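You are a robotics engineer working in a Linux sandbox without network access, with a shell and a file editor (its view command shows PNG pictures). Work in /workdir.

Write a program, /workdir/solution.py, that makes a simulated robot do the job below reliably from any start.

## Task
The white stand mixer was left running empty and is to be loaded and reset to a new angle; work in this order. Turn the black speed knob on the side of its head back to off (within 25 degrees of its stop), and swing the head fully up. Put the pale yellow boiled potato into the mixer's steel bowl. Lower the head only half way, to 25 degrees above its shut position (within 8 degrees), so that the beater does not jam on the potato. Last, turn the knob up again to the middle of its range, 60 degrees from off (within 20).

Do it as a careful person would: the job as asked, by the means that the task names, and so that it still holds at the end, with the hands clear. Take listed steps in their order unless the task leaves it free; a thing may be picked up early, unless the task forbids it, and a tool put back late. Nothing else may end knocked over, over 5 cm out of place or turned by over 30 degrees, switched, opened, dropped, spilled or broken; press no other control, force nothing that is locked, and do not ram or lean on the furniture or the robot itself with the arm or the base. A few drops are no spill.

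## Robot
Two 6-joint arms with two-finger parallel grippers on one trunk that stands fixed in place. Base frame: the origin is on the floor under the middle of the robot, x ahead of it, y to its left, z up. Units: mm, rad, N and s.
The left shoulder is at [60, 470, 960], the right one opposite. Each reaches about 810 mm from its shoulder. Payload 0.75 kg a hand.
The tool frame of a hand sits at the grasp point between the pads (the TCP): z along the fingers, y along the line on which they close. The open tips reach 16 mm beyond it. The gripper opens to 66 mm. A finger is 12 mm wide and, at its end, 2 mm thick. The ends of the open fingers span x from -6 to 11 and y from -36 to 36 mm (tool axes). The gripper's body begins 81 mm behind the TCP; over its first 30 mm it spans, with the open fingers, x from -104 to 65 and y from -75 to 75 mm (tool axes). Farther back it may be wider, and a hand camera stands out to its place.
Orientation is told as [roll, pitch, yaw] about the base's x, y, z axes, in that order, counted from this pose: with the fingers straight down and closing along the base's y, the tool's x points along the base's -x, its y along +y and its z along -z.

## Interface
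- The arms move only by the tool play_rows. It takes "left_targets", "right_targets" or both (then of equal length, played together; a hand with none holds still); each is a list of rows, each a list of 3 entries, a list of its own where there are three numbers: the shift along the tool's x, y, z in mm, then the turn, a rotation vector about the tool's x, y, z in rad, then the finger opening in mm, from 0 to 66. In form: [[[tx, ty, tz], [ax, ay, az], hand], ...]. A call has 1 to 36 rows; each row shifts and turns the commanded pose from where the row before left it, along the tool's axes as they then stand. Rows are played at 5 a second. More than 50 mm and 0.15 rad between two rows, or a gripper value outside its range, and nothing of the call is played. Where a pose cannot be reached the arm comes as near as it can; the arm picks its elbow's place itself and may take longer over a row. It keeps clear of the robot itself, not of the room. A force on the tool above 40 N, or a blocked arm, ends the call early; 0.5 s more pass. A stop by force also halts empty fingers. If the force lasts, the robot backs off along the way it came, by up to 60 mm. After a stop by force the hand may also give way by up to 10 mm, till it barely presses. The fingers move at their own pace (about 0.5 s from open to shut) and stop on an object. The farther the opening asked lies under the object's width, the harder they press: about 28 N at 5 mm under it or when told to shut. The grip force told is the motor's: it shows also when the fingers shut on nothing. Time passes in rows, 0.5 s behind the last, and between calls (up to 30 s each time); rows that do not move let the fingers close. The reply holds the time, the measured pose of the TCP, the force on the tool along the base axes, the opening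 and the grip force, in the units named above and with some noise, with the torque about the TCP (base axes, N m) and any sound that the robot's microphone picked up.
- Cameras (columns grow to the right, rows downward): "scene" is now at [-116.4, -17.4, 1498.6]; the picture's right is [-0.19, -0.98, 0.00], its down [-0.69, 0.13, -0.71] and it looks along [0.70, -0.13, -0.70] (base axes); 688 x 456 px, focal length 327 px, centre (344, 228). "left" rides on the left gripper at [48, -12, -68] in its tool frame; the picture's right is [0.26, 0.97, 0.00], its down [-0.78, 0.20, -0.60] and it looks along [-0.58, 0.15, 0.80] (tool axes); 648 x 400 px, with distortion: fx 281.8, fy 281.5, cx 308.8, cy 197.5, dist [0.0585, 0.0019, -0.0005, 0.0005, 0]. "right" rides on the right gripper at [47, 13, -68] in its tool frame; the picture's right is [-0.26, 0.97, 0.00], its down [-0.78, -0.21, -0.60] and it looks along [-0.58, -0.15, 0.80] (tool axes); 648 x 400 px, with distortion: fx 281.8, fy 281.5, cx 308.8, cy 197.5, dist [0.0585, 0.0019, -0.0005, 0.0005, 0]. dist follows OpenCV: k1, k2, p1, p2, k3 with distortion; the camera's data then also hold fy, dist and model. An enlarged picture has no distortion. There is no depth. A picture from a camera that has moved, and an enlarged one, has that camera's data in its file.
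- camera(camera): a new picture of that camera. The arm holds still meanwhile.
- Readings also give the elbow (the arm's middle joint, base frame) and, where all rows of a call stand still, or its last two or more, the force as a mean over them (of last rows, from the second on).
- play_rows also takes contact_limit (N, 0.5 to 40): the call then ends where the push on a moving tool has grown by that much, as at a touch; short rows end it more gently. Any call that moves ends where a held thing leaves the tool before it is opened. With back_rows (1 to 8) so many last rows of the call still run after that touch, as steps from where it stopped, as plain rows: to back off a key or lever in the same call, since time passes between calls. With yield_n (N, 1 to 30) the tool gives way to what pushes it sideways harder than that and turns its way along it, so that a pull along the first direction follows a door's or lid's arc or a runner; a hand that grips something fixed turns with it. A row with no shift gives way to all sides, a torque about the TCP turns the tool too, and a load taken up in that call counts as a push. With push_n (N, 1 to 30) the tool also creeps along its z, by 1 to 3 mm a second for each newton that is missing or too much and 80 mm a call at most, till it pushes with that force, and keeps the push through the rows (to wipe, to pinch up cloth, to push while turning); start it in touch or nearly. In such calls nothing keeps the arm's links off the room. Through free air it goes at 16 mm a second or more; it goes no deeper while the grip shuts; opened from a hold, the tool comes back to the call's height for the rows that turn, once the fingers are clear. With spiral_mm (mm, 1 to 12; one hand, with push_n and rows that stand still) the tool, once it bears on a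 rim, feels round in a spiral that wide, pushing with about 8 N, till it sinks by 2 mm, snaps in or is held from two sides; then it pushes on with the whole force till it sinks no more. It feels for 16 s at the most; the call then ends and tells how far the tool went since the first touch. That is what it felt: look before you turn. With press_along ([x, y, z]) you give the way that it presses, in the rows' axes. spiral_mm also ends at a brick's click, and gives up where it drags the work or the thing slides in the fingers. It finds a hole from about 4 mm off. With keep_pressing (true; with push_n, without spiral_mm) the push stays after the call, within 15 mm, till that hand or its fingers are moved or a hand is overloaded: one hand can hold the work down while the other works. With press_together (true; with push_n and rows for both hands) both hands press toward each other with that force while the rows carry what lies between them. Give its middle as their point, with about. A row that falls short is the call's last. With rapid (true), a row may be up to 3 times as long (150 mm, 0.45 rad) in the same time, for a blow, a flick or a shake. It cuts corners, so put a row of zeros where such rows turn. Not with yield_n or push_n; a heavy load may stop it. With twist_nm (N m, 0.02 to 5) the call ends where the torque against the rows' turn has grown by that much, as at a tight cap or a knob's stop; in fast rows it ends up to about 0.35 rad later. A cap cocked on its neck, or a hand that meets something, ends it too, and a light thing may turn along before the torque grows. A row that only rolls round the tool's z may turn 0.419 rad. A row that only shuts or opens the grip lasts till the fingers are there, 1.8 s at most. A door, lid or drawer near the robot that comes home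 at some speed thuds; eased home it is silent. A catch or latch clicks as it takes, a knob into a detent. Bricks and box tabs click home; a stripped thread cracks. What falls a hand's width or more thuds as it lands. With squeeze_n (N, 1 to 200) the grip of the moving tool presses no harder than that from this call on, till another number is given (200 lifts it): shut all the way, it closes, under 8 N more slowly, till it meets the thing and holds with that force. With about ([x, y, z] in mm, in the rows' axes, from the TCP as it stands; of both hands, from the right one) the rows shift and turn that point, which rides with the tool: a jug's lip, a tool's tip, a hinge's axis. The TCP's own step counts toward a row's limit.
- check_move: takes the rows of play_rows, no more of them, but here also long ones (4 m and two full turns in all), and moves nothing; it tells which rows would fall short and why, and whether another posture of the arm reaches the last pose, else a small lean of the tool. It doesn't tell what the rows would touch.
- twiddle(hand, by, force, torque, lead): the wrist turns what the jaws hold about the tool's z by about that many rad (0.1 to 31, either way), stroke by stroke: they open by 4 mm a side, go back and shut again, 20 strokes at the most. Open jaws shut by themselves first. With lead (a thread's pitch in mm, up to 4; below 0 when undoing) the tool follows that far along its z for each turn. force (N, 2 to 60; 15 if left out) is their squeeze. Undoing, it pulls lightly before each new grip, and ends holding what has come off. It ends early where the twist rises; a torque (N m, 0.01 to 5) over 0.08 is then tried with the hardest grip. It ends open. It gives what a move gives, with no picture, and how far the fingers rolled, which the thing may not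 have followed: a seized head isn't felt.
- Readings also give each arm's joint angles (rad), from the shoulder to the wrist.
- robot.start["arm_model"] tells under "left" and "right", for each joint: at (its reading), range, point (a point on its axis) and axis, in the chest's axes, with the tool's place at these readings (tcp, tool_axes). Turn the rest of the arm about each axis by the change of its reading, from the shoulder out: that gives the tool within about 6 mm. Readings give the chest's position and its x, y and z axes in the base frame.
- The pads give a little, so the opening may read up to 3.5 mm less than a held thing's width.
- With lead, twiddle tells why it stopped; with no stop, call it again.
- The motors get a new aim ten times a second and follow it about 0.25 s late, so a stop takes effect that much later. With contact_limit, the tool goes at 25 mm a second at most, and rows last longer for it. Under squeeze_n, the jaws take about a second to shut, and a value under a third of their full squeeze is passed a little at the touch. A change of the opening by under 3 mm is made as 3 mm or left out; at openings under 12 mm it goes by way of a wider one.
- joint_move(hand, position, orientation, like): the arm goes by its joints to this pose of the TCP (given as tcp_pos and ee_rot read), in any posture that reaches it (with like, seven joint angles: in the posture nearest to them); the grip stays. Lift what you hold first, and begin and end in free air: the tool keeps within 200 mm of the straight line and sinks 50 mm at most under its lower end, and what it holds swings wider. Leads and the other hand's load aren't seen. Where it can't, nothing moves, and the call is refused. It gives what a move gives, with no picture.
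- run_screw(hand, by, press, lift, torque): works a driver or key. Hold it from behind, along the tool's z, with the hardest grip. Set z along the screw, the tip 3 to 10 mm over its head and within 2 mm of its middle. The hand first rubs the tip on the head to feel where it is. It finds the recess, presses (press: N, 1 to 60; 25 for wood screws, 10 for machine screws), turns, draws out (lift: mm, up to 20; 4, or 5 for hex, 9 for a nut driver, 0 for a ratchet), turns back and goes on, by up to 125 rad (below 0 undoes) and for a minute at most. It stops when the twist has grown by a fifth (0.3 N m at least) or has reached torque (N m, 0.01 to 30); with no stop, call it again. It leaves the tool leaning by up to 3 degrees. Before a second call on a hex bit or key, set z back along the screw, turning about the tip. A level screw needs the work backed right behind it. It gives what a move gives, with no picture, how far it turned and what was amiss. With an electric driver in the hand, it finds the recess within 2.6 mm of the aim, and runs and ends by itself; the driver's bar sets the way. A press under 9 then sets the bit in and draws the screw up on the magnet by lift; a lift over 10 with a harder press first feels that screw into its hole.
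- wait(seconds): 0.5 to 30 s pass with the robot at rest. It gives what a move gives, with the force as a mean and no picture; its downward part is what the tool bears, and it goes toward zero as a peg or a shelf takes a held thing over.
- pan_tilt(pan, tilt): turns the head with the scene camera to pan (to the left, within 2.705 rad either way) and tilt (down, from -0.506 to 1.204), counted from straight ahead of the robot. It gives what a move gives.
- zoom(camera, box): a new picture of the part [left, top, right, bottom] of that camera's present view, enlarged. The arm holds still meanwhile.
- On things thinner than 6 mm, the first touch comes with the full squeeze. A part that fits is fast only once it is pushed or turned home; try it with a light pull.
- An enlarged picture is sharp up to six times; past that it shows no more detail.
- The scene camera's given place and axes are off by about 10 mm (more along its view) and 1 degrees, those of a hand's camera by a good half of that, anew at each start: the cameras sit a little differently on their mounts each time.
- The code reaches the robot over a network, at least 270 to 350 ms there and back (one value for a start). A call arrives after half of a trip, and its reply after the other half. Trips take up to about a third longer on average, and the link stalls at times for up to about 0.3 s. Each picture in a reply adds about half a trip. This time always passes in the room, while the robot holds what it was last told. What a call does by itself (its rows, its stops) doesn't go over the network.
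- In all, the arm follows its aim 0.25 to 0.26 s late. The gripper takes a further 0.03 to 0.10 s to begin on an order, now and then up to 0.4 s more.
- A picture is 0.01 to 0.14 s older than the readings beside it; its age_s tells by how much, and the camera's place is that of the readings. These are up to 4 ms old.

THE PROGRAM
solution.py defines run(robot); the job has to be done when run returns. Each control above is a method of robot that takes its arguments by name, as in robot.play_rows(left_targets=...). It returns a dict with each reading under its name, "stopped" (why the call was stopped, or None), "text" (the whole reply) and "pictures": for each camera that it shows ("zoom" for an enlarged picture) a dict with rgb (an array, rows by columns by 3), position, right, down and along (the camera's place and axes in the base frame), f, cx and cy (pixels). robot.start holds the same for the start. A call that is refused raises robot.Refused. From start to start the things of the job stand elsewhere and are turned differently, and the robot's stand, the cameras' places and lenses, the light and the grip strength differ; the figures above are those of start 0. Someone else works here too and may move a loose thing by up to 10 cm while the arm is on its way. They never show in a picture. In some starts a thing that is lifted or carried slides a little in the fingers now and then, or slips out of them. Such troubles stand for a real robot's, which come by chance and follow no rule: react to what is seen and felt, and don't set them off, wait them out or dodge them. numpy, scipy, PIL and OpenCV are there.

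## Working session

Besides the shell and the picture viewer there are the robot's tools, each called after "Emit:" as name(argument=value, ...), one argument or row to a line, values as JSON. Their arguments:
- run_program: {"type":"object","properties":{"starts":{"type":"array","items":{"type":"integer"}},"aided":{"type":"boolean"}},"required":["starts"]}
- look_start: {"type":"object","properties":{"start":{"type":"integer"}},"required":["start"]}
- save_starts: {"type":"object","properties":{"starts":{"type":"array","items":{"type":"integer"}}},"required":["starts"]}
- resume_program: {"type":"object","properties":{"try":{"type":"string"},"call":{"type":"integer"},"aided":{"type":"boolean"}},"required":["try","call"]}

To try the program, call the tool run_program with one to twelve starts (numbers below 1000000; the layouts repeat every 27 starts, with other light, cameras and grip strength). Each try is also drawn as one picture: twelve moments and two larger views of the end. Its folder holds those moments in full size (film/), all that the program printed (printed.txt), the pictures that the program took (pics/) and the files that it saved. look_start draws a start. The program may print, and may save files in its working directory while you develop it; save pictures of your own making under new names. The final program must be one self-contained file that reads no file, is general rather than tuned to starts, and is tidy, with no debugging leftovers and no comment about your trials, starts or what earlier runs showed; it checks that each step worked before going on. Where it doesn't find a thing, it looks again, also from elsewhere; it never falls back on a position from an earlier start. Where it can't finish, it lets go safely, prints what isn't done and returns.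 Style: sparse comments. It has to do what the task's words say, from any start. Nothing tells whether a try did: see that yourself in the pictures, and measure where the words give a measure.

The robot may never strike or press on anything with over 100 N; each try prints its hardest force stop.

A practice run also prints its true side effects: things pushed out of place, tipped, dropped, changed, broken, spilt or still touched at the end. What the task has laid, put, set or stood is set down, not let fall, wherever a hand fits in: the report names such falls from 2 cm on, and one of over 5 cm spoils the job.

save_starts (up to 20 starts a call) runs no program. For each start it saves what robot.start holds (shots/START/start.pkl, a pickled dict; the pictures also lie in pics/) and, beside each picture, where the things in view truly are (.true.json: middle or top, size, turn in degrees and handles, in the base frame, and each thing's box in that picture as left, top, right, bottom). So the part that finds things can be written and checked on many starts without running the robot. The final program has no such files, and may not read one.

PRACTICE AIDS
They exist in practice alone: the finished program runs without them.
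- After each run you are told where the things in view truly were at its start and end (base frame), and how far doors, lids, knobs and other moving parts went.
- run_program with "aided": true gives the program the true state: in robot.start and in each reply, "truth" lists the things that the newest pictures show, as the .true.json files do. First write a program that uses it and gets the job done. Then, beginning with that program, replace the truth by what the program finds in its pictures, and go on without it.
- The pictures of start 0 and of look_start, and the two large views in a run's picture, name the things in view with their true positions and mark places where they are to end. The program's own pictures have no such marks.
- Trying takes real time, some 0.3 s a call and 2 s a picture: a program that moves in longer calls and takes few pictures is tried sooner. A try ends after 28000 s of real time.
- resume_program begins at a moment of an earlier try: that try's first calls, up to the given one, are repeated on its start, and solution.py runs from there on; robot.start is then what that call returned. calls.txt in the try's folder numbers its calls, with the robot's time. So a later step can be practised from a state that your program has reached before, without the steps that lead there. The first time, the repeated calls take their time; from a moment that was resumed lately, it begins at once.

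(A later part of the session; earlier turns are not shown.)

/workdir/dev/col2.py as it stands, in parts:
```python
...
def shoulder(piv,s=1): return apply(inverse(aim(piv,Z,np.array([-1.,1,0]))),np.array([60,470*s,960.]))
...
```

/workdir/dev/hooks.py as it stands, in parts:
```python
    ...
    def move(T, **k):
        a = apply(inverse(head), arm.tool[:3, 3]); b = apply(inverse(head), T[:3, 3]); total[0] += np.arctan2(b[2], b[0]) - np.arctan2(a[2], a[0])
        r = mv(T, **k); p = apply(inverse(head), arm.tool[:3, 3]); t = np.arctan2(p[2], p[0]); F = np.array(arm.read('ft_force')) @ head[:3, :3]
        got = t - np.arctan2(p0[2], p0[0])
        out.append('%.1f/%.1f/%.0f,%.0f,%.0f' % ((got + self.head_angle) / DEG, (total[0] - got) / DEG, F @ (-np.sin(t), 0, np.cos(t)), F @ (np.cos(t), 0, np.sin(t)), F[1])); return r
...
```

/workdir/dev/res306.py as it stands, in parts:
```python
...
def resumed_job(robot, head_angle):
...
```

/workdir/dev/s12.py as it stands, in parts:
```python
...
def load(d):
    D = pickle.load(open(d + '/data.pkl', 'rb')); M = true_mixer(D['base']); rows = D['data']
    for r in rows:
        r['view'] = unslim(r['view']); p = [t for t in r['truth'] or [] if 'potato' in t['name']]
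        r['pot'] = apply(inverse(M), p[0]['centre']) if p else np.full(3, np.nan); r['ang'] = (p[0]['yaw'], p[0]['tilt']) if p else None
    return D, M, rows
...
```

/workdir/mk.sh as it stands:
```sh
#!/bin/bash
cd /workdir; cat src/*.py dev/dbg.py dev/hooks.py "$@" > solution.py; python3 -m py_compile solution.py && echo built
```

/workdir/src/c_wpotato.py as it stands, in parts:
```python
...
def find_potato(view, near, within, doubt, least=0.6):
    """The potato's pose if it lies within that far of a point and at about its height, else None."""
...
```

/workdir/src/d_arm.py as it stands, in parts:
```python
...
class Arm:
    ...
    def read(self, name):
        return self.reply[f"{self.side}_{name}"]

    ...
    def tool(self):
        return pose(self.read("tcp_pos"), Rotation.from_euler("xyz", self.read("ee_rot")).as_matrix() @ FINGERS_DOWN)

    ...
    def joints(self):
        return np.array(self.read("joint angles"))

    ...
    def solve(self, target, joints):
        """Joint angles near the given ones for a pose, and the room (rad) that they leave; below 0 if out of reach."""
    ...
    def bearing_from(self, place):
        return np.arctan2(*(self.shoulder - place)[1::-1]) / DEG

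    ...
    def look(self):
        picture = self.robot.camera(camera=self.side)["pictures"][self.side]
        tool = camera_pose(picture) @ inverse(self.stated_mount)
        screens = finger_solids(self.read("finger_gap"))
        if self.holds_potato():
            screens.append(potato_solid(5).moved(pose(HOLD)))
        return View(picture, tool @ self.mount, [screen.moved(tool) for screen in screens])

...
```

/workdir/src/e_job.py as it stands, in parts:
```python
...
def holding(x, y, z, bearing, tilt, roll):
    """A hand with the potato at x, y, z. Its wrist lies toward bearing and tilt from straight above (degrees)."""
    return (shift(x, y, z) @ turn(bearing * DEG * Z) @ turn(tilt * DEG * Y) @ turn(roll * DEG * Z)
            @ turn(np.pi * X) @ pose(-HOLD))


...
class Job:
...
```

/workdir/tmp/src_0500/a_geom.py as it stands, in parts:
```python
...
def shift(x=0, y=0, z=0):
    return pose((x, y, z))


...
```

View /workdir/runs/073_start306/z.jpg

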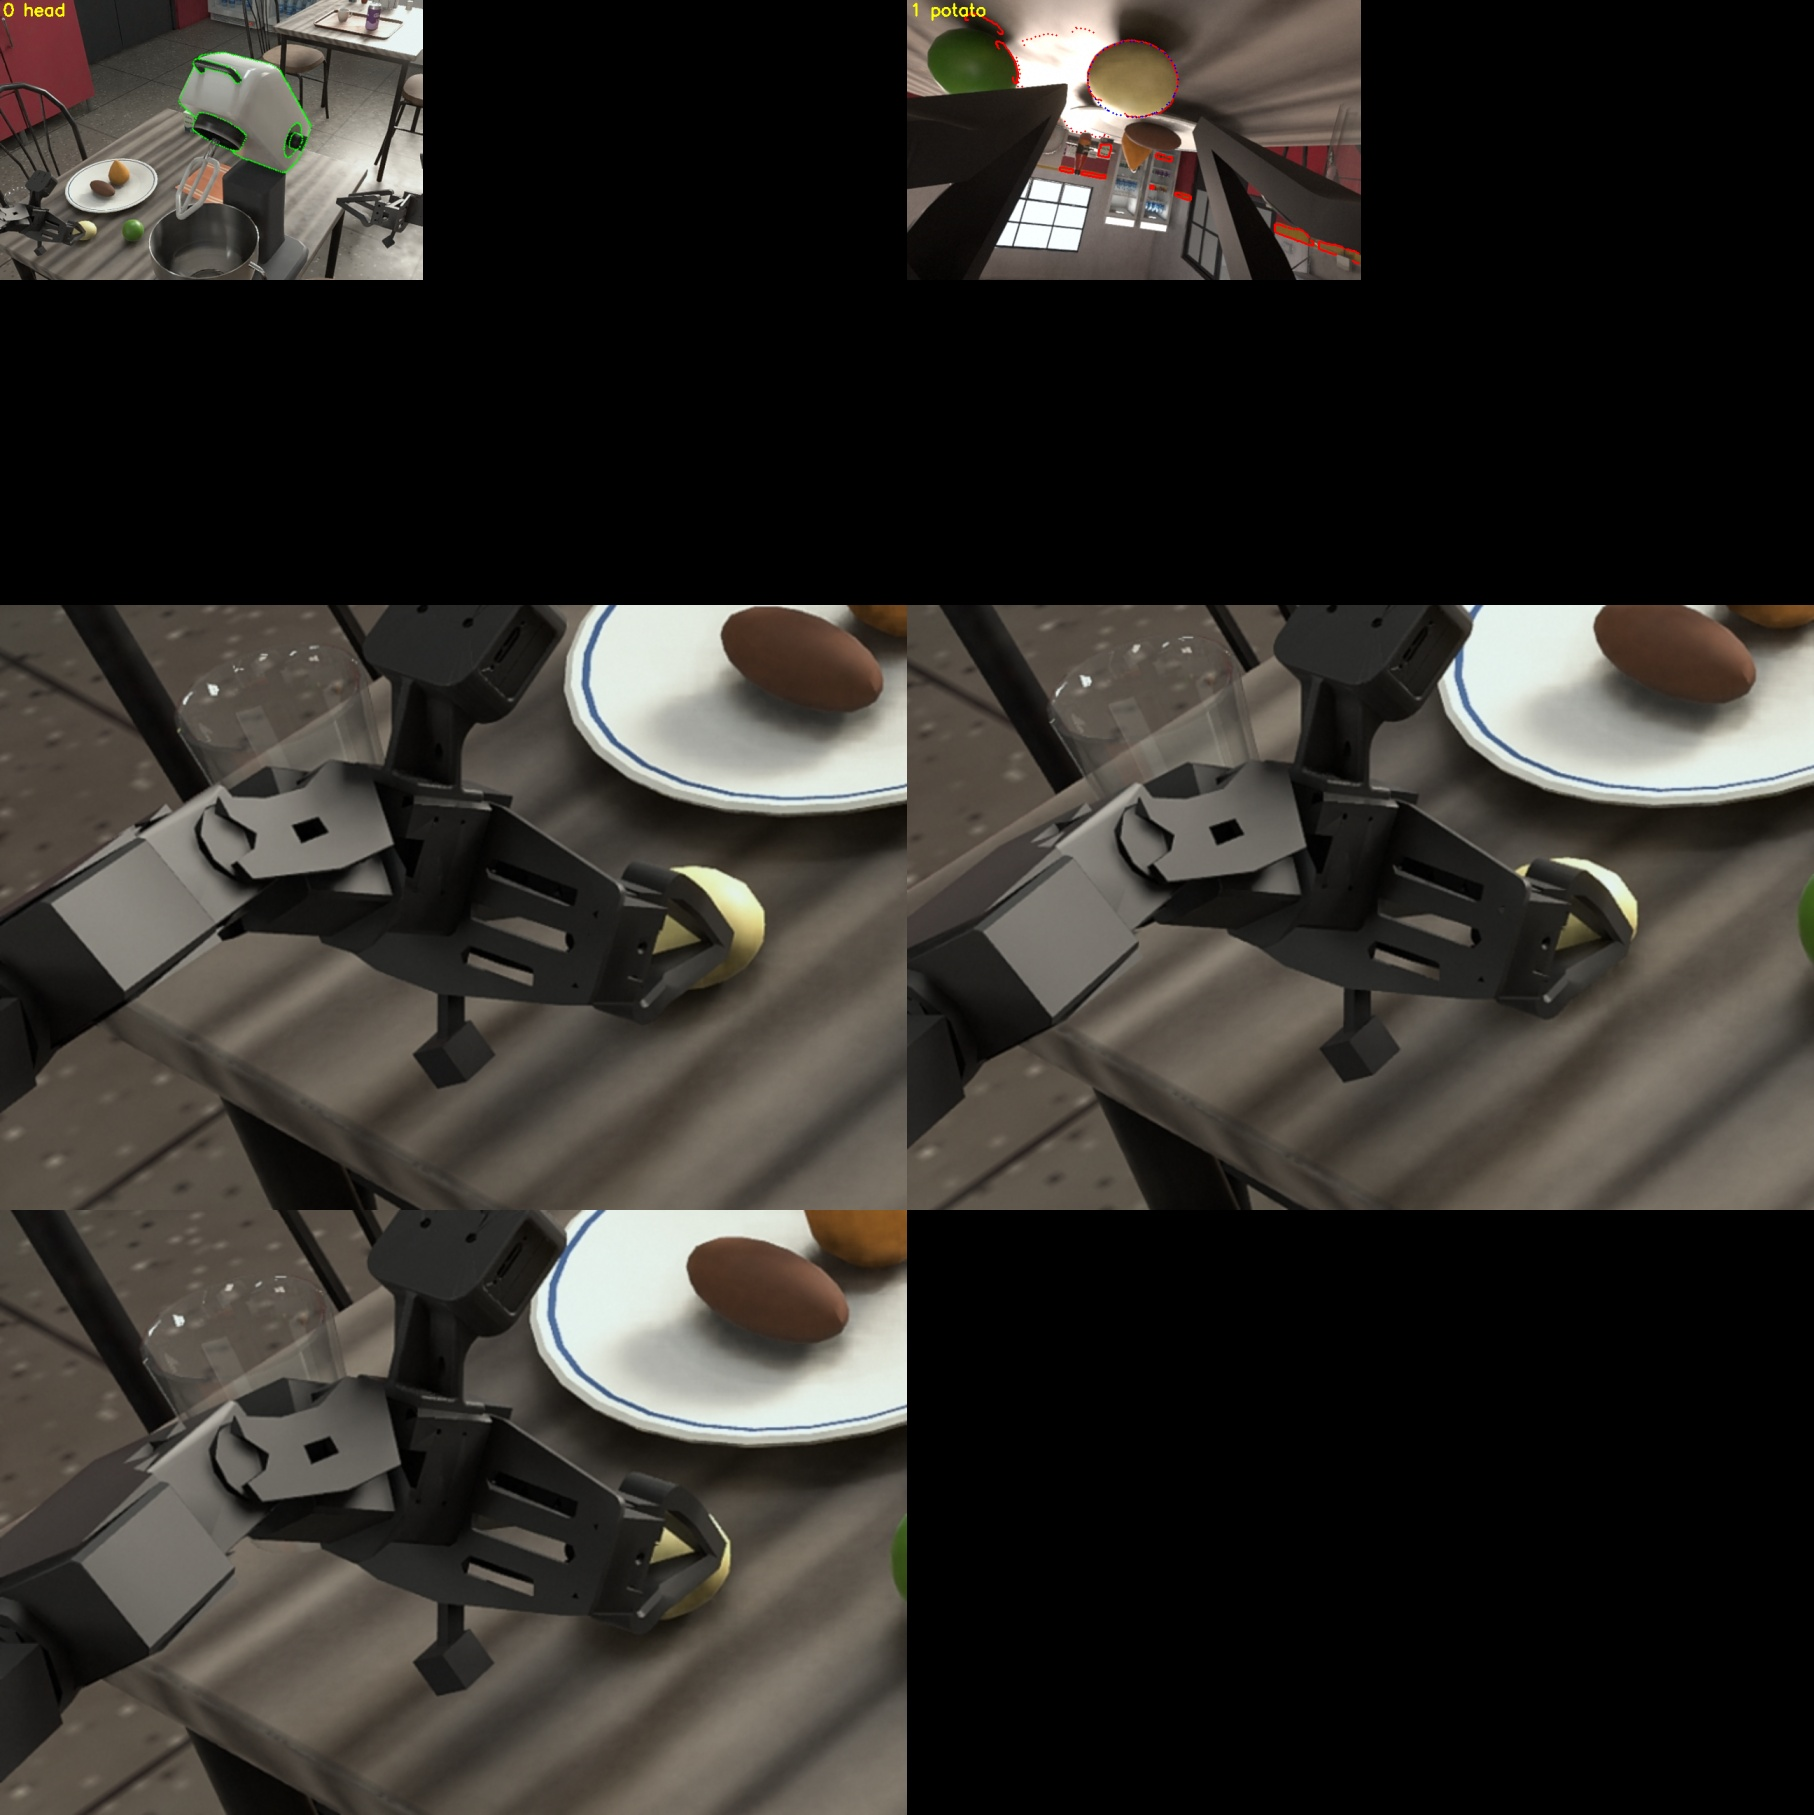

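```bash
cd /workdir && cat runs/073_start306/full.txt | cut -c1-700
```

```text
 #0 head sup 0.83 angle 49.3 [0.6 1.1 0.2 0.  0.  0.3]
start t 129.0 F [-13.9, 2.7, 5.0] T [0.08, -0.18, 0.11] gap 65.9 0.2 q [ 0.3  1.   0.   1.   0.8  0.4 -0.9] stop None []
[719.9 223.2 825.8]
 #1 potato (array([747.3, 201.5, 790. ]), array([ 0.3, -0.5,  0. ]), -177)
goal [745.2 203.2 796.2]
35 True want [723.9 219.6 818.7] is [726.6 218.1 827.7] F [-23.5, 5.3, 4.3] T [-0.05, -0.24, 0.17] [0.28, 1.03, 0.0, 0.92, 0.74, 0.44, -0.93]
28 True want [728.2 216.3 814.2] is [730.  215.1 818.3] F [-23.8, 5.5, 4.6] T [-0.07, -0.23, 0.2] [0.29, 1.06, 0.0, 0.88, 0.69, 0.44, -0.89]
22 True want [731.8 213.5 810.3] is [733.3 213.2 812.4] F [-24.7, 7.0, 5.4] T [-0.09, -0.24, 0.19] [0.29, 1.09, 0.0, 0.83, 0.67, 0.46, -0.86]
16 True want [735.5 210.7 806.5] is [735.6 209.4 808. ] F [-25.1, 7.3, 6.0] T [-0.06, -0.2, 0.18] [0.29, 1.12, 0.0, 0.78, 0.65, 0.48, -0.83]
11 True want [738.5 208.3 803.3] is [738.7 207.1 804.2] F [-11.6, 2.4, 5.1] T [0.12, 0.01, -0.02] [0.29, 1.15, 0.0, 0.74, 0.63, 0.5, -0.82]
6 True want [741.5 206.  800. ] is [741.8 205.  800.8] F [-27.1, 7.7, 5.7] T [-0.1, -0.24, 0.17] [0.3, 1.18, 0.0, 0.69, 0.6, 0.51, -0.78]
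3 True want [743.3 204.6 798.1] is [743.9 203.7 801.5] F [-29.2, 7.4, 8.5] T [0.11, -0.18, 0.1] [0.3, 1.19, 0.0, 0.66, 0.59, 0.52, -0.77]
  !! left t 144.4 stopped in row 3 (left hand): the force on the tool passed its limit at 40 N (the readings are from after the stop); the commanded pose is now the measured one [] F [17.9 -4.1 -1.4] q [0.3, 1.19, 0.0, 0.65, 0.57, 0.52, -0.76] time: 144.4|left_tcp_pos: [747.3, 202.9, 810.1]|left_ee_rot: [0.019, -0.889, -0.677]|left_ft_force: [17.9, -4.1, -1.4]|left_wrist_torque: [0.16, 0.23, -0.14]|left_finger_gap: 65.9|left_finger_force: 0.1|left_joint angles: [0.297, 1.194, 0.0, 0.646, 0
0 False want [745.2 203.2 796.2] is [747.3 202.9 810.1] F [17.9, -4.1, -1.4] T [0.16, 0.23, -0.14] [0.3, 1.19, 0.0, 0.65, 0.57, 0.52, -0.76]
```

```bash
cd /workdir && cat > dev/x14.py <<'E'
def MAIN(robot):
    job = resumed_job(robot, 0); arm = job.left
    arm.reply.update(robot.wait(seconds=0.5))
    potato = find_potato(arm.look(), np.array([747., 202, 790]), 40, 30, least=0.45)
    grip = holding(*potato[:3, 3], 142.3, 50, 0); print('goal', grip[:3, 3])
    def go(T, **k):
        ok = arm.move(T, **k)
        print(ok, 'want', T[:3, 3], 'is', arm.tool[:3, 3], 'F', arm.read('ft_force'), np.round(arm.joints[[1, 3]], 2).tolist())
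    for k in range(2):
        for _ in range(4): go(grip, stride=8)
        print('back'); go(grip @ shift(z=-45), stride=8); go(grip @ shift(z=-45), stride=8)
    print('high'); go(shift(z=25) @ grip @ shift(z=-45), stride=8)
    for _ in range(3): go(shift(z=25) @ grip, stride=8)
    for _ in range(3): go(grip, stride=8)
E
./mk.sh dev/res306.py dev/x14.py
```

```text
built
```

Emit:
resume_program(
  try="071_start306",
  call=64,
)

```text
start 306: the program ran to its end; ended at 163 s after 24 calls; force stops 3, the hardest at 40 N; side effects: none; picture: runs/074_start306/film.png
truly, at the start (base frame, mm): stand mixer speed dial middle [539.0, -232.0, 1048.0], turned to 60.0 degrees (shut 0.0, open 120.0); stand mixer head middle [538.0, -128.0, 1046.0], turned to -0.0 degrees (shut 0.0, open 50.0); boiled potato middle [684.0, 209.0, 781.0], turned 170.0 degrees; mixer bowl middle [468.0, -84.0, 876.0], turned -135.0 degrees
truly, at the end (base frame, mm): stand mixer speed dial middle [582.0, -274.0, 1066.0], turned to 0.0 degrees (shut 0.0, open 120.0); stand mixer head middle [598.0, -187.0, 1121.0], turned to 49.5 degrees (shut 0.0, open 50.0); boiled potato middle [745.0, 192.0, 781.0], turned 166.0 degrees; mixer bowl middle [468.0, -84.0, 876.0], turned -135.0 degrees; green lime middle [714.0, 78.0, 786.0], turned 135.0 degrees; table glass middle [827.0, 332.0, 807.0], turned 135.0 degrees; fried kibbeh middle [901.0, 154.0, 786.0], turned 135.0 degrees; lunch plate middle [926.0, 130.0, 770.0], turned -127.0 degrees; chicken croquette middle [948.0, 110.0, 804.0], turned 163.0 degrees; stand mixer beater middle [478.0, -67.0, 1083.0], turned to 12025.1 degrees (shut 0.0, open 180.0); stand mixer middle [530.0, -120.0, 872.0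], turned -135.0 degrees; orange wiping cloth middle [890.0, -155.0, 761.0], its own corners [[1012.0, -154.0, 761.0], [893.0, -36.0, 764.0], [774.0, -154.0, 761.0], [892.0, -271.0, 761.0]], 100% lying open
truly, parts that move: stand mixer speed dial turns from 0 (shut) to 120 (open) degrees: 60 at the start, 0 to 60 on the way, 0 at the end; stand mixer head turns from 0 (shut) to 50 (open) degrees: -0 at the start, -0 to 49.5 on the way, 49.5 at the end; stand mixer beater turns from 0 (shut) to 180 (open) degrees: 12025.1 at the start, 12025.1 to 12025.1 on the way, 12025.1 at the end
goal [744.9 203.2 796.6]
True want [744.9 203.2 796.6] is [748.5 202.  812.5] F [-33.7, 8.1, 8.1] [1.19, 0.65]
  !! left t 133.7 stopped in row 3 (left hand): the force on the tool passed its limit at 40 N (the readings are from after the st
False want [744.9 203.2 796.6] is [748.3 201.8 812.5] F [16.7, -3.6, -1.4] [1.19, 0.64]
True want [744.9 203.2 796.6] is [747.4 201.4 810.8] F [-12.3, 3.0, 5.9] [1.19, 0.65]
True want [744.9 203.2 796.6] is [750.5 201.2 818. ] F [-22.4, 4.0, 12.2] [1.19, 0.63]
back
  !! left t 138.3 stopped in row 2 (left hand): the force on the tool passed its limit at 40 N (the readings are from after the st
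False want [717.6 224.3 825.6] is [750.8 202.1 818.1] F [15.4, -3.9, -3.2] [1.19, 0.63]
True want [717.6 224.3 825.6] is [720.7 222.7 841.7] F [26.0, -7.0, -8.7] [0.97, 1.0]
True want [744.9 203.2 796.6] is [747.5 204.1 810.3] F [-29.5, 7.3, 6.2] [1.19, 0.65]
  !! left t 144.8 stopped in row 3 (left hand): the force on the tool passed its limit at 40 N (the readings are from after the st
False want [744.9 203.2 796.6] is [749.3 201.8 815.9] F [6.1, -2.0, -0.5] [1.19, 0.63]
True want [744.9 203.2 796.6] is [747.8 202.  810.3] F [-4.9, 1.2, 4.4] [1.19, 0.65]
True want [744.9 203.2 796.6] is [746.4 202.4 807.8] F [-5.2, 2.2, 8.2] [1.19, 0.65]
back
True want [717.6 224.3 825.6] is [717.2 224.6 815.9] F [25.0, -5.4, -9.8] [1.01, 0.99]
True want [717.6 224.3 825.6] is [717.9 226.3 825.9] F [25.9, -5.0, -8.0] [0.99, 1.0]
high
True want [717.6 224.3 850.6] is [718.7 223.1 853.2] F [1.1, -0.6, -7.9] [0.95, 0.99]
True want [744.9 203.2 821.6] is [744.6 204.1 821.7] F [-28.5, 7.2, 5.3] [1.16, 0.66]
True want [744.9 203.2 821.6] is [744.2 202.7 821.3] F [-24.7, 6.5, 4.8] [1.16, 0.66]
True want [744.9 203.2 821.6] is [744.8 202.  821.1] F [-27.7, 7.4, 5.5] [1.17, 0.65]
True want [744.9 203.2 796.6] is [749.1 200.8 815.9] F [-22.4, 5.4, 11.8] [1.19, 0.63]
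True want [744.9 203.2 796.6] is [745.6 203.2 802.4] F [-10.5, 1.5, 12.4] [1.2, 0.66]
  !! left t 163.3 None [] F [-11.8   2.5  12.5] q [0.3, 1.2, 0.0, 0.66, 0.6, 0.5, -0.77] time: 163.3|left_tcp_pos: [745.6, 203.4, 
False want [744.9 203.2 796.6] is [745.6 203.4 802. ] F [-11.8, 2.5, 12.5] [1.2, 0.66]
```

```bash
cd /workdir && python3 - <<'E'
import pickle
S=pickle.load(open('shots/306/start.pkl','rb'))
for k,v in S['arm_model']['left'].items(): print(k,v)
print(S['chest position'])
E
grep -n "out of reach\|!! left t 163" runs/074_start306/full.txt | cut -c1-900; grep -h -o "q \[[^]]*\]" runs/*/full.txt | python3 -c "
import sys,re
import numpy as np
Q=np.array([[float(x) for x in re.findall(r'-?[\d.]+',l)] for l in sys.stdin if l.count(',')==6])
print(len(Q)); print(Q[Q[:,1]>1.1])"
```

```text
at [0.00227, -0.33475, 0.0, 1.58458, -0.00122, 1.90084, 0.00244]
range [[-3.05433, 3.05433], [-1.81514, 1.22173], [0.0, 0.0], [0.03491, 3.10669], [-3.05433, 3.05433], [-1.8326, 2.19911], [-3.05433, 3.05433]]
point [[60.0, 470.0, -48.1], [60.0, 470.0, 0.0], [60.0, 470.0, 0.0], [17.7, 470.1, 302.9], [207.5, 469.7, 366.0], [302.4, 469.4, 397.6], [301.4, 469.6, 292.8]]
axis [[0.0, 0.0, -1.0], [0.0023, 1.0, 0.0], [0.0, 0.0, 0.0], [0.0023, 1.0, 0.0], [-0.9489, 0.0022, -0.3155], [0.0019, 1.0, 0.0012], [0.0091, -0.0012, 1.0]]
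slides [False, False, False, False, False, False, False]
tcp [300.6, 469.7, 197.8]
tool_axes [[-1.0, -0.0014, 0.0083], [-0.0013, 1.0, 0.0012], [-0.0083, 0.0012, -1.0]]
[0.0, -0.1, 959.9]
28:  !! left t 163.3 None [] F [-11.8   2.5  12.5] q [0.3, 1.2, 0.0, 0.66, 0.6, 0.5, -0.77] time: 163.3|left_tcp_pos: [745.6, 203.4, 802.0]|left_ee_rot: [0.005, -0.888, -0.66]|left_ft_force: [-11.8, 2.5, 12.5]|left_wrist_torque: [0.12, 0.29, -0.17]|left_finger_gap: 65.9|left_finger_force: 0.0|left_joint angles: [0.298, 1.197, 0.0, 0.665, 0.
635
[[ 0.36  1.22  0.    0.58  0.49  0.53 -0.63]
 [ 0.36  1.23  0.    0.57  0.49  0.53 -0.63]
 [ 0.38  1.23  0.    0.54  0.43  0.56 -0.56]
 [ 0.37  1.23  0.    0.54  0.44  0.56 -0.58]
 [ 0.33  1.22  0.    0.73 -0.    0.14  0.01]
 [ 0.34  1.22  0.    0.72 -0.05  0.15  0.06]
 [ 0.33  1.22  0.    0.72 -0.04  0.14  0.04]
 [ 0.34  1.22  0.    0.73 -0.1   0.14  0.12]
 [ 0.33  1.22  0.    0.73 -0.1   0.14  0.1 ]
 [ 0.41  1.14  0.    0.28  0.32  1.28 -0.74]
 [ 0.41  1.13  0.    0.53  0.34  1.18 -0.82]
 [ 0.3   1.19  0.    0.65  0.58  0.51 -0.76]
 [ 0.3   1.19  0.    0.63  0.57  0.53 -0.75]
 [ 0.29  1.19  0.    0.64  0.58  0.52 -0.77]
 [ 0.3   1.19  0.    0.64  0.57  0.52 -0.75]
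 [ 0.3   1.19  0.    0.64  0.58  0.52 -0.77]
 [ 0.3   1.19  0.    0.65  0.57  0.52 -0.76]
 [ 0.3   1.19  0.    0.64  0.58  0.52 -0.76]
 [ 0.3   1.19  0.    0.63  0.56  0.52 -0.74]
 [ 0.3   1.19  0.    0.63  0.56  0.52 -0.75]
 [ 0.3   1.2   0.    0.66  0.6   0.5  -0.77]]
```

```bash
cd /workdir && cat > dev/t_far.py <<'E'
import pickle, glob, numpy as np
exec(''.join(open(f).read() for f in sorted(glob.glob('/workdir/src/*.py'))))
np.set_printoptions(precision=2, suppress=True, linewidth=200)
S = pickle.load(open('/workdir/shots/306/start.pkl', 'rb'))
class R: start = S
arm = Job(R).left
q0 = np.array([0.3, 0.6, 0, 1.3, 0.0, 0.9, 0.0])
for r in (690, 710, 725, 738, 750):
    place = np.r_[arm.shoulder[:2] + r * np.array([0.932, -0.363]), 790]
    b = arm.bearing_from(place)
    for off in (0, -15):
        for tilt in (30, 40, 45, 50, 55, 60):
            g = holding(*place, b + off, tilt, 0); out = []
            for T in (g @ shift(15, 0, -95), g @ shift(z=-45), g):
                q, room = arm.solve(T, q0); out.append('q2 %.2f q4 %.2f q5 %5.2f roll %5.2f room %5.2f' % (q[1], q[3], q[5], q[4], room))
            print(r, off, tilt, ' | '.join(out))
E
python3 dev/t_far.py
```

```text
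690 0 30 q2 0.74 q4 1.17 q5  0.72 roll -0.00 room  0.49 | q2 0.94 q4 0.89 q5  0.78 roll -0.00 room  0.28 | q2 1.13 q4 0.66 q5  0.83 roll -0.00 room  0.09
690 0 40 q2 0.65 q4 1.45 q5  0.35 roll -0.00 room  0.35 | q2 0.83 q4 1.20 q5  0.41 roll -0.00 room  0.39 | q2 1.01 q4 0.98 q5  0.46 roll -0.00 room  0.22
690 0 45 q2 0.63 q4 1.56 q5  0.17 roll  0.00 room  0.17 | q2 0.81 q4 1.31 q5  0.24 roll -0.00 room  0.24 | q2 0.98 q4 1.08 q5  0.30 roll -0.00 room  0.25
690 0 50 q2 0.62 q4 1.65 q5 -0.01 roll  0.01 room  0.01 | q2 0.79 q4 1.40 q5  0.08 roll  0.00 room  0.08 | q2 0.96 q4 1.17 q5  0.14 roll -0.00 room  0.14
690 0 55 q2 0.63 q4 1.73 q5 -0.18 roll  0.01 room  0.18 | q2 0.79 q4 1.47 q5 -0.08 roll  0.01 room  0.08 | q2 0.95 q4 1.24 q5 -0.01 roll  0.01 room  0.01
690 0 60 q2 0.66 q4 1.78 q5 -0.35 roll -0.00 room  0.35 | q2 0.80 q4 1.53 q5 -0.24 roll  0.01 room  0.24 | q2 0.96 q4 1.29 q5 -0.15 roll  0.01 room  0.15
690 -15 30 q2 0.76 q4 1.11 q5  0.78 roll  0.24 room  0.46 | q2 0.97 q4 0.84 q5  0.84 roll  0.21 room  0.25 | q2 1.16 q4 0.60 q5  0.89 roll  0.19 room  0.06
690 -15 40 q2 0.68 q4 1.40 q5  0.47 roll  0.54 room  0.47 | q2 0.86 q4 1.15 q5  0.51 roll  0.45 room  0.36 | q2 1.03 q4 0.93 q5  0.55 roll  0.40 room  0.19
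690 -15 45 q2 0.66 q4 1.50 q5  0.35 roll  0.87 room  0.35 | q2 0.83 q4 1.25 q5  0.38 roll  0.70 room  0.38 | q2 1.00 q4 1.04 q5  0.42 roll  0.60 room  0.22
690 -15 50 q2 0.65 q4 1.59 q5  0.31 roll  1.37 room  0.31 | q2 0.82 q4 1.34 q5  0.30 roll  1.11 room  0.30 | q2 0.98 q4 1.12 q5  0.32 roll  0.93 room  0.24
690 -15 55 q2 0.67 q4 1.66 q5  0.35 roll  1.87 room  0.35 | q2 0.82 q4 1.42 q5  0.30 roll  1.63 room  0.30 | q2 0.98 q4 1.19 q5  0.28 roll  1.41 room  0.24
690 -15 60 q2 0.69 q4 1.72 q5  0.45 roll  2.19 room  0.45 | q2 0.83 q4 1.47 q5  0.37 roll  2.05 room  0.37 | q2 0.98 q4 1.24 q5  0.32 roll  1.87 room  0.24
710 0 30 q2 0.82 q4 1.02 q5  0.79 roll -0.00 room  0.41 | q2 1.06 q4 0.66 q5  0.89 roll  0.00 room  0.16 | q2 1.22 q4 0.03 q5  1.30 roll  0.00 room -1.00
710 0 40 q2 0.71 q4 1.33 q5  0.40 roll -0.00 room  0.40 | q2 0.91 q4 1.05 q5  0.49 roll -0.00 room  0.31 | q2 1.10 q4 0.78 q5  0.56 roll  0.00 room  0.12
710 0 45 q2 0.68 q4 1.45 q5  0.22 roll  0.00 room  0.22 | q2 0.87 q4 1.17 q5  0.31 roll -0.00 room  0.31 | q2 1.06 q4 0.92 q5  0.38 roll -0.00 room  0.16
710 0 50 q2 0.67 q4 1.55 q5  0.04 roll  0.01 room  0.04 | q2 0.85 q4 1.28 q5  0.14 roll -0.00 room  0.14 | q2 1.03 q4 1.02 q5  0.22 roll -0.00 room  0.19
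710 0 55 q2 0.68 q4 1.63 q5 -0.13 roll  0.01 room  0.13 | q2 0.85 q4 1.35 q5 -0.02 roll  0.01 room  0.02 | q2 1.02 q4 1.10 q5  0.07 roll -0.00 room  0.07
710 0 60 q2 0.70 q4 1.69 q5 -0.30 roll  0.00 room  0.30 | q2 0.85 q4 1.42 q5 -0.18 roll  0.00 room  0.18 | q2 1.02 q4 1.16 q5 -0.08 roll  0.00 room  0.08
710 -15 30 q2 0.85 q4 0.95 q5  0.85 roll  0.22 room  0.37 | q2 1.10 q4 0.59 q5  0.96 roll  0.19 room  0.12 | q2 1.22 q4 0.03 q5  1.26 roll  0.16 room -1.00
710 -15 40 q2 0.74 q4 1.27 q5  0.51 roll  0.48 room  0.48 | q2 0.94 q4 0.99 q5  0.58 roll  0.39 room  0.28 | q2 1.14 q4 0.71 q5  0.65 roll  0.34 room  0.09
710 -15 45 q2 0.72 q4 1.39 q5  0.39 roll  0.76 room  0.39 | q2 0.90 q4 1.12 q5  0.44 roll  0.60 room  0.32 | q2 1.09 q4 0.85 q5  0.49 roll  0.50 room  0.13
710 -15 50 q2 0.71 q4 1.49 q5  0.32 roll  1.21 room  0.32 | q2 0.88 q4 1.22 q5  0.34 roll  0.94 room  0.34 | q2 1.06 q4 0.96 q5  0.37 roll  0.75 room  0.16
710 -15 55 q2 0.72 q4 1.56 q5  0.33 roll  1.73 room  0.33 | q2 0.88 q4 1.30 q5  0.30 roll  1.43 room  0.30 | q2 1.05 q4 1.04 q5  0.30 roll  1.16 room  0.17
710 -15 60 q2 0.74 q4 1.62 q5  0.42 roll  2.11 room  0.42 | q2 0.88 q4 1.36 q5  0.34 roll  1.90 room  0.34 | q2 1.05 q4 1.10 q5  0.30 roll  1.65 room  0.18
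725 0 30 q2 0.89 q4 0.88 q5  0.85 roll  0.00 room  0.33 | q2 1.22 q4 0.35 q5  1.05 roll  0.00 room  0.00 | q2 1.21 q4 0.50 q5  0.91 roll  0.00 room -1.00
725 0 40 q2 0.76 q4 1.24 q5  0.45 roll -0.00 room  0.45 | q2 0.97 q4 0.92 q5  0.55 roll -0.00 room  0.25 | q2 1.21 q4 0.57 q5  0.67 roll -0.00 room  0.01
725 0 45 q2 0.73 q4 1.37 q5  0.26 roll -0.00 room  0.26 | q2 0.93 q4 1.06 q5  0.37 roll -0.00 room  0.29 | q2 1.14 q4 0.76 q5  0.46 roll -0.00 room  0.09
725 0 50 q2 0.72 q4 1.47 q5  0.08 roll  0.00 room  0.08 | q2 0.90 q4 1.17 q5  0.19 roll -0.00 room  0.19 | q2 1.10 q4 0.88 q5  0.29 roll -0.00 room  0.12
725 0 55 q2 0.72 q4 1.55 q5 -0.09 roll  0.01 room  0.09 | q2 0.89 q4 1.26 q5  0.03 roll  0.00 room  0.03 | q2 1.08 q4 0.98 q5  0.13 roll -0.00 room  0.13
725 0 60 q2 0.74 q4 1.62 q5 -0.26 roll  0.00 room  0.26 | q2 0.90 q4 1.33 q5 -0.13 roll  0.00 room  0.13 | q2 1.07 q4 1.05 q5 -0.02 roll  0.00 room  0.02
725 -15 30 q2 0.92 q4 0.81 q5  0.92 roll  0.21 room  0.30 | q2 1.22 q4 0.03 q5  1.27 roll  0.16 room -1.00 | q2 1.15 q4 0.50 q5  0.93 roll  0.18 room -1.00
725 -15 40 q2 0.79 q4 1.18 q5  0.55 roll  0.44 room  0.43 | q2 1.01 q4 0.85 q5  0.64 roll  0.36 room  0.21 | q2 1.22 q4 0.47 q5  0.77 roll  0.29 room -1.00
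725 -15 45 q2 0.76 q4 1.30 q5  0.42 roll  0.69 room  0.42 | q2 0.96 q4 1.00 q5  0.49 roll  0.53 room  0.26 | q2 1.17 q4 0.68 q5  0.57 roll  0.43 room  0.05
725 -15 50 q2 0.75 q4 1.40 q5  0.33 roll  1.09 room  0.33 | q2 0.93 q4 1.11 q5  0.37 roll  0.82 room  0.29 | q2 1.13 q4 0.82 q5  0.43 roll  0.64 room  0.09
725 -15 55 q2 0.75 q4 1.48 q5  0.32 roll  1.61 room  0.32 | q2 0.92 q4 1.20 q5  0.31 roll  1.27 room  0.30 | q2 1.11 q4 0.91 q5  0.33 roll  0.98 room  0.11
725 -15 60 q2 0.77 q4 1.54 q5  0.39 roll  2.03 room  0.39 | q2 0.93 q4 1.26 q5  0.32 roll  1.77 room  0.30 | q2 1.10 q4 0.98 q5  0.30 roll  1.44 room  0.12
738 0 30 q2 0.96 q4 0.74 q5  0.92 roll  0.00 room  0.26 | q2 1.22 q4 0.26 q5  1.09 roll  0.00 room -1.00 | q2 1.10 q4 0.50 q5  0.90 roll  0.00 room -1.00
738 0 40 q2 0.80 q4 1.15 q5  0.49 roll -0.00 room  0.42 | q2 1.04 q4 0.79 q5  0.62 roll -0.00 room  0.18 | q2 1.22 q4 0.45 q5  0.73 roll -0.00 room -1.00
738 0 45 q2 0.77 q4 1.29 q5  0.30 roll -0.00 room  0.30 | q2 0.98 q4 0.95 q5  0.42 roll -0.00 room  0.24 | q2 1.22 q4 0.57 q5  0.56 roll -0.00 room -1.00
738 0 50 q2 0.75 q4 1.40 q5  0.12 roll  0.00 room  0.12 | q2 0.95 q4 1.08 q5  0.24 roll -0.00 room  0.24 | q2 1.17 q4 0.74 q5  0.36 roll -0.00 room  0.06
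738 0 55 q2 0.75 q4 1.48 q5 -0.05 roll  0.01 room  0.05 | q2 0.94 q4 1.17 q5  0.07 roll -0.00 room  0.07 | q2 1.14 q4 0.85 q5  0.19 roll -0.00 room  0.09
738 0 60 q2 0.77 q4 1.55 q5 -0.22 roll  0.00 room  0.22 | q2 0.93 q4 1.25 q5 -0.09 roll  0.00 room  0.09 | q2 1.12 q4 0.94 q5  0.04 roll -0.00 room  0.04
738 -15 30 q2 1.01 q4 0.65 q5  1.00 roll  0.20 room  0.22 | q2 1.11 q4 0.50 q5  0.99 roll  0.18 room -1.00 | q2 1.09 q4 0.50 q5  0.92 roll  0.17 room -1.00
738 -15 40 q2 0.84 q4 1.08 q5  0.60 roll  0.41 room  0.38 | q2 1.08 q4 0.70 q5  0.71 roll  0.32 room  0.14 | q2 1.22 q4 0.03 q5  1.15 roll  0.22 room -1.00
738 -15 45 q2 0.81 q4 1.22 q5  0.45 roll  0.63 room  0.42 | q2 1.02 q4 0.88 q5  0.54 roll  0.48 room  0.20 | q2 1.22 q4 0.47 q5  0.67 roll  0.37 room -1.00
738 -15 50 q2 0.79 q4 1.32 q5  0.35 roll  1.00 room  0.35 | q2 0.98 q4 1.01 q5  0.40 roll  0.73 room  0.24 | q2 1.21 q4 0.66 q5  0.50 roll  0.54 room  0.01
738 -15 55 q2 0.79 q4 1.41 q5  0.32 roll  1.50 room  0.32 | q2 0.97 q4 1.10 q5  0.32 roll  1.13 room  0.25 | q2 1.17 q4 0.77 q5  0.38 roll  0.83 room  0.05
738 -15 60 q2 0.80 q4 1.47 q5  0.38 roll  1.95 room  0.38 | q2 0.97 q4 1.18 q5  0.32 roll  1.63 room  0.25 | q2 1.16 q4 0.86 q5  0.31 roll  1.25 room  0.06
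750 0 30 q2 1.04 q4 0.57 q5  1.00 roll  0.00 room  0.18 | q2 1.08 q4 0.50 q5  0.96 roll  0.00 room -1.00 | q2 1.07 q4 0.50 q5  0.89 roll  0.00 room -1.00
750 0 40 q2 0.85 q4 1.06 q5  0.53 roll -0.00 room  0.37 | q2 1.12 q4 0.63 q5  0.69 roll  0.00 room  0.10 | q2 1.22 q4 0.03 q5  1.02 roll  0.00 room -1.00
750 0 45 q2 0.81 q4 1.21 q5  0.34 roll -0.00 room  0.34 | q2 1.04 q4 0.84 q5  0.48 roll  0.00 room  0.18 | q2 1.22 q4 0.46 q5  0.62 roll -0.00 room -1.00
750 0 50 q2 0.79 q4 1.32 q5  0.16 roll -0.00 room  0.16 | q2 1.00 q4 0.98 q5  0.29 roll -0.00 room  0.22 | q2 1.22 q4 0.57 q5  0.45 roll -0.00 room -1.00
750 0 55 q2 0.79 q4 1.41 q5 -0.02 roll  0.01 room  0.02 | q2 0.98 q4 1.09 q5  0.12 roll -0.00 room  0.12 | q2 1.20 q4 0.72 q5  0.26 roll -0.00 room  0.02
750 0 60 q2 0.80 q4 1.48 q5 -0.19 roll  0.00 room  0.19 | q2 0.97 q4 1.17 q5 -0.04 roll  0.00 room  0.04 | q2 1.18 q4 0.82 q5  0.10 roll -0.00 room  0.04
750 -15 30 q2 1.12 q4 0.42 q5  1.11 roll  0.18 room  0.10 | q2 1.07 q4 0.50 q5  0.99 roll  0.17 room -1.00 | q2 1.07 q4 0.50 q5  0.91 roll  0.17 room -1.00
750 -15 40 q2 0.89 q4 0.98 q5  0.64 roll  0.38 room  0.33 | q2 1.18 q4 0.51 q5  0.81 roll  0.29 room  0.04 | q2 1.21 q4 0.56 q5  0.70 roll  0.29 room -1.00
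750 -15 45 q2 0.85 q4 1.13 q5  0.48 roll  0.58 room  0.37 | q2 1.08 q4 0.75 q5  0.60 roll  0.43 room  0.14 | q2 1.22 q4 0.03 q5  1.11 roll  0.25 room -1.00
750 -15 50 q2 0.83 q4 1.25 q5  0.37 roll  0.91 room  0.37 | q2 1.04 q4 0.90 q5  0.44 roll  0.65 room  0.18 | q2 1.22 q4 0.47 q5  0.58 roll  0.47 room -1.00
750 -15 55 q2 0.82 q4 1.34 q5  0.32 roll  1.40 room  0.32 | q2 1.01 q4 1.01 q5  0.34 roll  1.01 room  0.21 | q2 1.22 q4 0.62 q5  0.43 roll  0.69 room -1.00
750 -15 60 q2 0.84 q4 1.41 q5  0.36 roll  1.87 room  0.36 | q2 1.01 q4 1.09 q5  0.31 roll  1.49 room  0.21 | q2 1.22 q4 0.72 q5  0.34 roll  1.05 room -1.00
```

```bash
cd /workdir && sed -n 1,48p runs/071_start316/full.txt | cut -c1-520; grep -h "swing left" runs/07[01]*/full.txt runs/06[589]*/full.txt | cut -c1-200
```

```text
 mount [-3.   3.8 -0.7]
 mount [-2.   3.   1.3]
 search 0.94 [ 659.4 -142.6  990.5]
 #0 head sup 0.86 angle -1.3 [-2.1 -0.3 -1.8  0.   0.  -0.4]
 #1 locate sup 0.87 [-0. -0.  0.] [-0.4 -2.2 -3.5]
 #2 locate sup 0.87 [-6.8 35.   9.7] [-0.4 -2.2 -3.5]
 #3 locate sup 0.71 [ 4.8 -3.8  1.7] [ 0.2  0.  -1.3]
 fin 58
 grip right 30.2 32.7 t 26.3
  .. right t 30.1 None ['heard: click'] F [17.3 11.   0.2] q [0.43, 0.21, 0.0, 2.02, -0.44, -0.7, 0.34] 
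 #4 locate sup 0.75 [-0.3  2.5 -1.8] [ 0.  -0.6  1.9]
 fin 0
== set_knob t 39.5 peak F 21  gaps 65.9 65.9
 #5 locate sup 0.82 [-0.   0.1  0. ] [ 1.1 -3.6 -4.2]
 #6 locate sup 0.82 [ 26.8  46.8 -10.8] [ 1.1 -3.6 -4.2]
 #7 locate sup 0.74 [-7.9  1.3  2.6] [-1.5  1.   0.4]
 grip left 7.6 33.1 t 59.5
  !! left t 61.5 stopped in row 6 (left hand): the force on the tool passed its limit at 40 N (the readings are from after the stop); the commanded pose is now the measured one [] F [-2.8  3.4  3.2] q [0.66, 0.28, 0.0, 1.98, -0.84, -0.91, -0.98] time: 61.5|left_tcp_pos: [409.6, 51.5, 1043.6]|left_ee_rot: [1.583, 0.021, -2.856]|left_ft_force: [-2.8, 3.4, 3.2]|left_wrist_torque: [0.22, 0.27, 0.29]|left_finger_gap: 7.3|left_finger_force: 32.9|left_joint angles: [0.658, 0.278, 0.0, 1.984, -0.84,
== swing t 61.5 peak F 15  gaps 7.3 65.9
 swing left 0.9/6.1/2,5,-0
 #8 head sup 0.85 angle -1.4 [-0.4 -0.1 -0.1  0.   0.  -0.1]
 #9 locate sup 0.69 [0. 0. 0.] [ 1.3 -2.  -3.8]
 #10 locate sup 0.69 [ -6.4  -0.1 -21.4] [ 1.3 -2.  -3.8]
 #11 locate sup 0.55 [ 5.4 -3.7  4.2] [ 0.1 -0.8 -0.2]
 grip right 10.7 33.2 t 94.2
  !! right t 98.8 stopped in row 7 (right hand): the arm was blocked; the commanded pose is now the measured one [] F [-0.6 -0.3  1.1] q [1.23, 0.55, 0.0, 1.4, 1.49, -0.97, 0.37] time: 98.8|left_tcp_pos: [298.4, 471.6, 1163.3]|left_ee_rot: [0.0, -0.002, 0.006]|left_ft_force: [-1.1, -1.3, -2.6]|left_wrist_torque: [0.07, -0.34, 0.06]|left_finger_gap: 65.5|left_finger_force: 0.0|left_joint angles: [-0.007, -0.342, 0.0, 1.573, 0.
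== swing t 98.8 peak F 25  gaps 65.5 11.3
 swing right 0.3/6.6/-24,2,7 0.3/13.7/1,0,1
 #12 head sup 0.85 angle -1.3 [ 0.7  0.1  0.   0.   0.  -0.5]
 #13 locate sup 0.62 [0.2 0.2 0.2] [ 1.4 -2.2 -3.7]
 #14 locate sup 0.63 [ -5.6  -0.3 -21.5] [ 1.3 -2.1 -3.8]
 #15 locate sup 0.54 [ 4.3 -3.4  3.9] [ 0.1 -0.7 -0.1]
 grip right 10.7 33.1 t 128.5
  !! right t 133.1 stopped in row 7 (right hand): the arm was blocked; the commanded pose is now the measured one [] F [-1.3 -2.8 -0.8] q [1.23, 0.56, 0.0, 1.37, 1.52, -0.97, 0.34] time: 133.1|left_tcp_pos: [298.1, 471.9, 1163.5]|left_ee_rot: [0.0, 0.0, 0.006]|left_ft_force: [-0.6, -0.9, 0.1]|left_wrist_torque: [0.0, -0.04, 0.02]|left_finger_gap: 65.5|left_finger_force: 0.1|left_joint angles: [-0.009, -0.342, 0.0, 1.571, 0.0, 1
== swing t 133.1 peak F 25  gaps 65.5 11.3
 swing right 0.4/6.6/-21,-3,15 0.5/13.5/-1,-1,3
 #16 head sup 0.84 angle -1.2 [ 2.1  0.3  0.3  0.   0.  -0.4]
Trying to swing the head up: the head stands at 0 degrees
 #17 locate sup 0.72 [-0.   1.4  0.1] [ 1.5 -3.6 -3.1]
 #18 locate sup 0.73 [ 25.6  47.  -12. ] [ 1.3 -3.6 -3.8]
 #19 locate sup 0.71 [-7.  -0.7  2.6] [-1.4  0.9 -0.3]
 grip left 7.6 33.5 t 164.5
== swing t 175.0 peak F 27  gaps 7.3 65.9
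 swing left 4.4/2.7/-19,13,-4 11.6/2.6/-17,3,-3 18.6/2.6/-19,15,-1 24.8/2.4/-24,12,-0 24.5/1.6/17,-18,-7
 #20 head sup 0.81 angle 21.4 [-1.9 -0.7 -0.8  0.   0.   0. ]
 #21 locate sup 0.75 [ 0.1 -0.  -0. ] [ 0.2 -3.  -3. ]
 #22 locate sup 0.76 [ -2.3  -2.5 -26.8] [ 0.2 -3.  -3. ]
 #23 locate sup 0.63 [ 3.  -2.7  3.6] [ 0.3 -0.3 -0.3]
 swing left 3.9/3.1/-20,8,-2 10.9/3.1/-14,-3,-3 17.6/3.4/-19,11,0 24.1/3.4/-25,11,1 24.0/2.4/-6,-9,-2
 swing left 3.7/3.3/-20,7,-1 10.9/3.1/-14,-4,1 17.4/3.6/-20,12,5 23.7/3.9/-26,10,7 23.7/2.8/-29,5,7
 swing left 2.9/4.1/-21,7,-2 10.4/3.6/-16,-3,-3 17.5/3.5/-19,11,3 24.0/3.5/-24,9,1 23.8/2.6/-6,-6,-2
 swing left 4.5/2.5/-19,5,-2 11.4/2.6/-15,-2,-4 18.4/2.6/-17,-5,1 24.5/2.7/-20,6,1 24.1/1.9/-2,-7,-2
 swing left 4.3/2.7/-19,10,-2 11.7/2.3/-16,2,-2 19.0/2.0/-16,13,5 24.8/2.1/-23,10,4 24.2/1.6/16,-17,-2
 swing left 4.9/2.1/-18,10,-1 12.2/1.8/-15,2,-1 19.3/1.7/-17,17,3 25.0/1.7/-24,14,3 24.6/1.3/19,-20,0
 swing left 4.9/2.1/-18,7,-1 11.8/2.2/-16,-1,-2 18.6/2.4/-18,11,1 24.3/2.8/-23,9,3 24.0/2.0/-17,-2,5
 swing left 3.4/3.6/-21,9,-2 11.1/2.9/-17,-1,0 18.2/2.8/-19,12,3 24.4/2.8/-24,9,4 24.4/1.7/-17,-3,5
 swing left 0.9/6.1/2,5,-0
 swing left 4.4/2.7/-19,13,-4 11.6/2.6/-17,3,-3 18.6/2.6/-19,15,-1 24.8/2.4/-24,12,-0 24.5/1.6/17,-18,-7
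 swing left 3.4/3.6/-20,10,-3 10.7/3.3/-17,-1,-3 17.5/3.5/-20,11,-2 24.1/3.4/-26,9,-1 24.1/2.3/-11,-6,-3
 swing left 4.0/3.0/-19,6,-1 10.9/3.1/-16,-3,-3 17.4/3.6/-18,12,1 23.7/3.8/-27,11,4 23.6/2.9/-29,2,5
 swing left 3.6/3.4/-18,4,-2 11.0/3.0/-16,0,-1 17.8/3.2/-17,11,2 24.3/3.1/-21,10,5 23.8/2.5/-18,0,6
 swing left 5.2/1.8/-18,8,1 12.3/1.7/-17,2,1 18.9/2.1/-20,16,5 24.4/2.5/-27,14,5 24.3/1.5/-27,4,7
 swing left 3.5/3.5/-19,7,-3 10.8/3.2/-16,-2,-1 17.6/3.4/-19,12,2 24.1/3.3/-23,9,3 24.1/2.3/-8,-8,-1
 swing left 2.4/4.6/-21,8,-2 9.7/4.3/-17,-3,-4 16.8/4.2/-19,-5,2 23.4/4.4/-26,7,1 22.9/3.9/18,-27,-6
 swing left 4.7/2.3/-17,5,-2 11.7/2.3/-15,-1,2 18.3/2.7/-19,13,5 24.0/3.2/-27,12,6 24.0/2.1/-25,4,6
 swing left 3.1/3.9/-20,4,-5 10.4/3.6/-15,-3,-4 17.4/3.6/-16,-4,-0 24.0/3.6/-22,5,0 23.8/2.7/-5,-9,1
 swing left 4.2/2.8/-19,9,-3 11.6/2.4/-15,2,-3 18.5/2.5/-16,14,-1 24.8/2.2/-21,11,3 24.4/1.5/15,-18,-4
 swing left 4.2/2.8/-19,9,-1 11.2/2.8/-17,-1,0 17.8/3.2/-20,16,3 24.0/3.4/-27,13,4 23.9/2.3/-30,7,6
 swing left 4.0/3.0/-19,7,-2 11.0/3.0/-17,1,-1 17.7/3.3/-19,-3,4 23.8/3.6/-23,9,3 23.7/2.6/-13,-3,2
 swing left 3.5/3.5/-19,4,-2 10.9/3.1/-15,-3,-1 17.5/3.5/-20,11,4 24.1/3.4/-25,10,5 24.0/2.4/-10,-7,1
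 swing left 4.0/3.0/-20,10,-2 11.3/2.7/-15,-2,-1 18.0/3.0/-19,13,2 24.2/3.1/-27,13,3 24.0/2.2/-16,-3,3
 swing left 3.2/3.8/-21,11,-3 10.5/3.5/-16,0,-4 17.5/3.5/-19,14,1 24.0/3.5/-25,11,-0 23.7/2.7/18,-21,-6
 swing left 3.5/3.5/-20,10,-1 11.0/3.0/-15,1,-1 18.3/2.7/-16,11,2 24.6/2.6/-22,7,4 24.4/1.7/-15,-2,4
```

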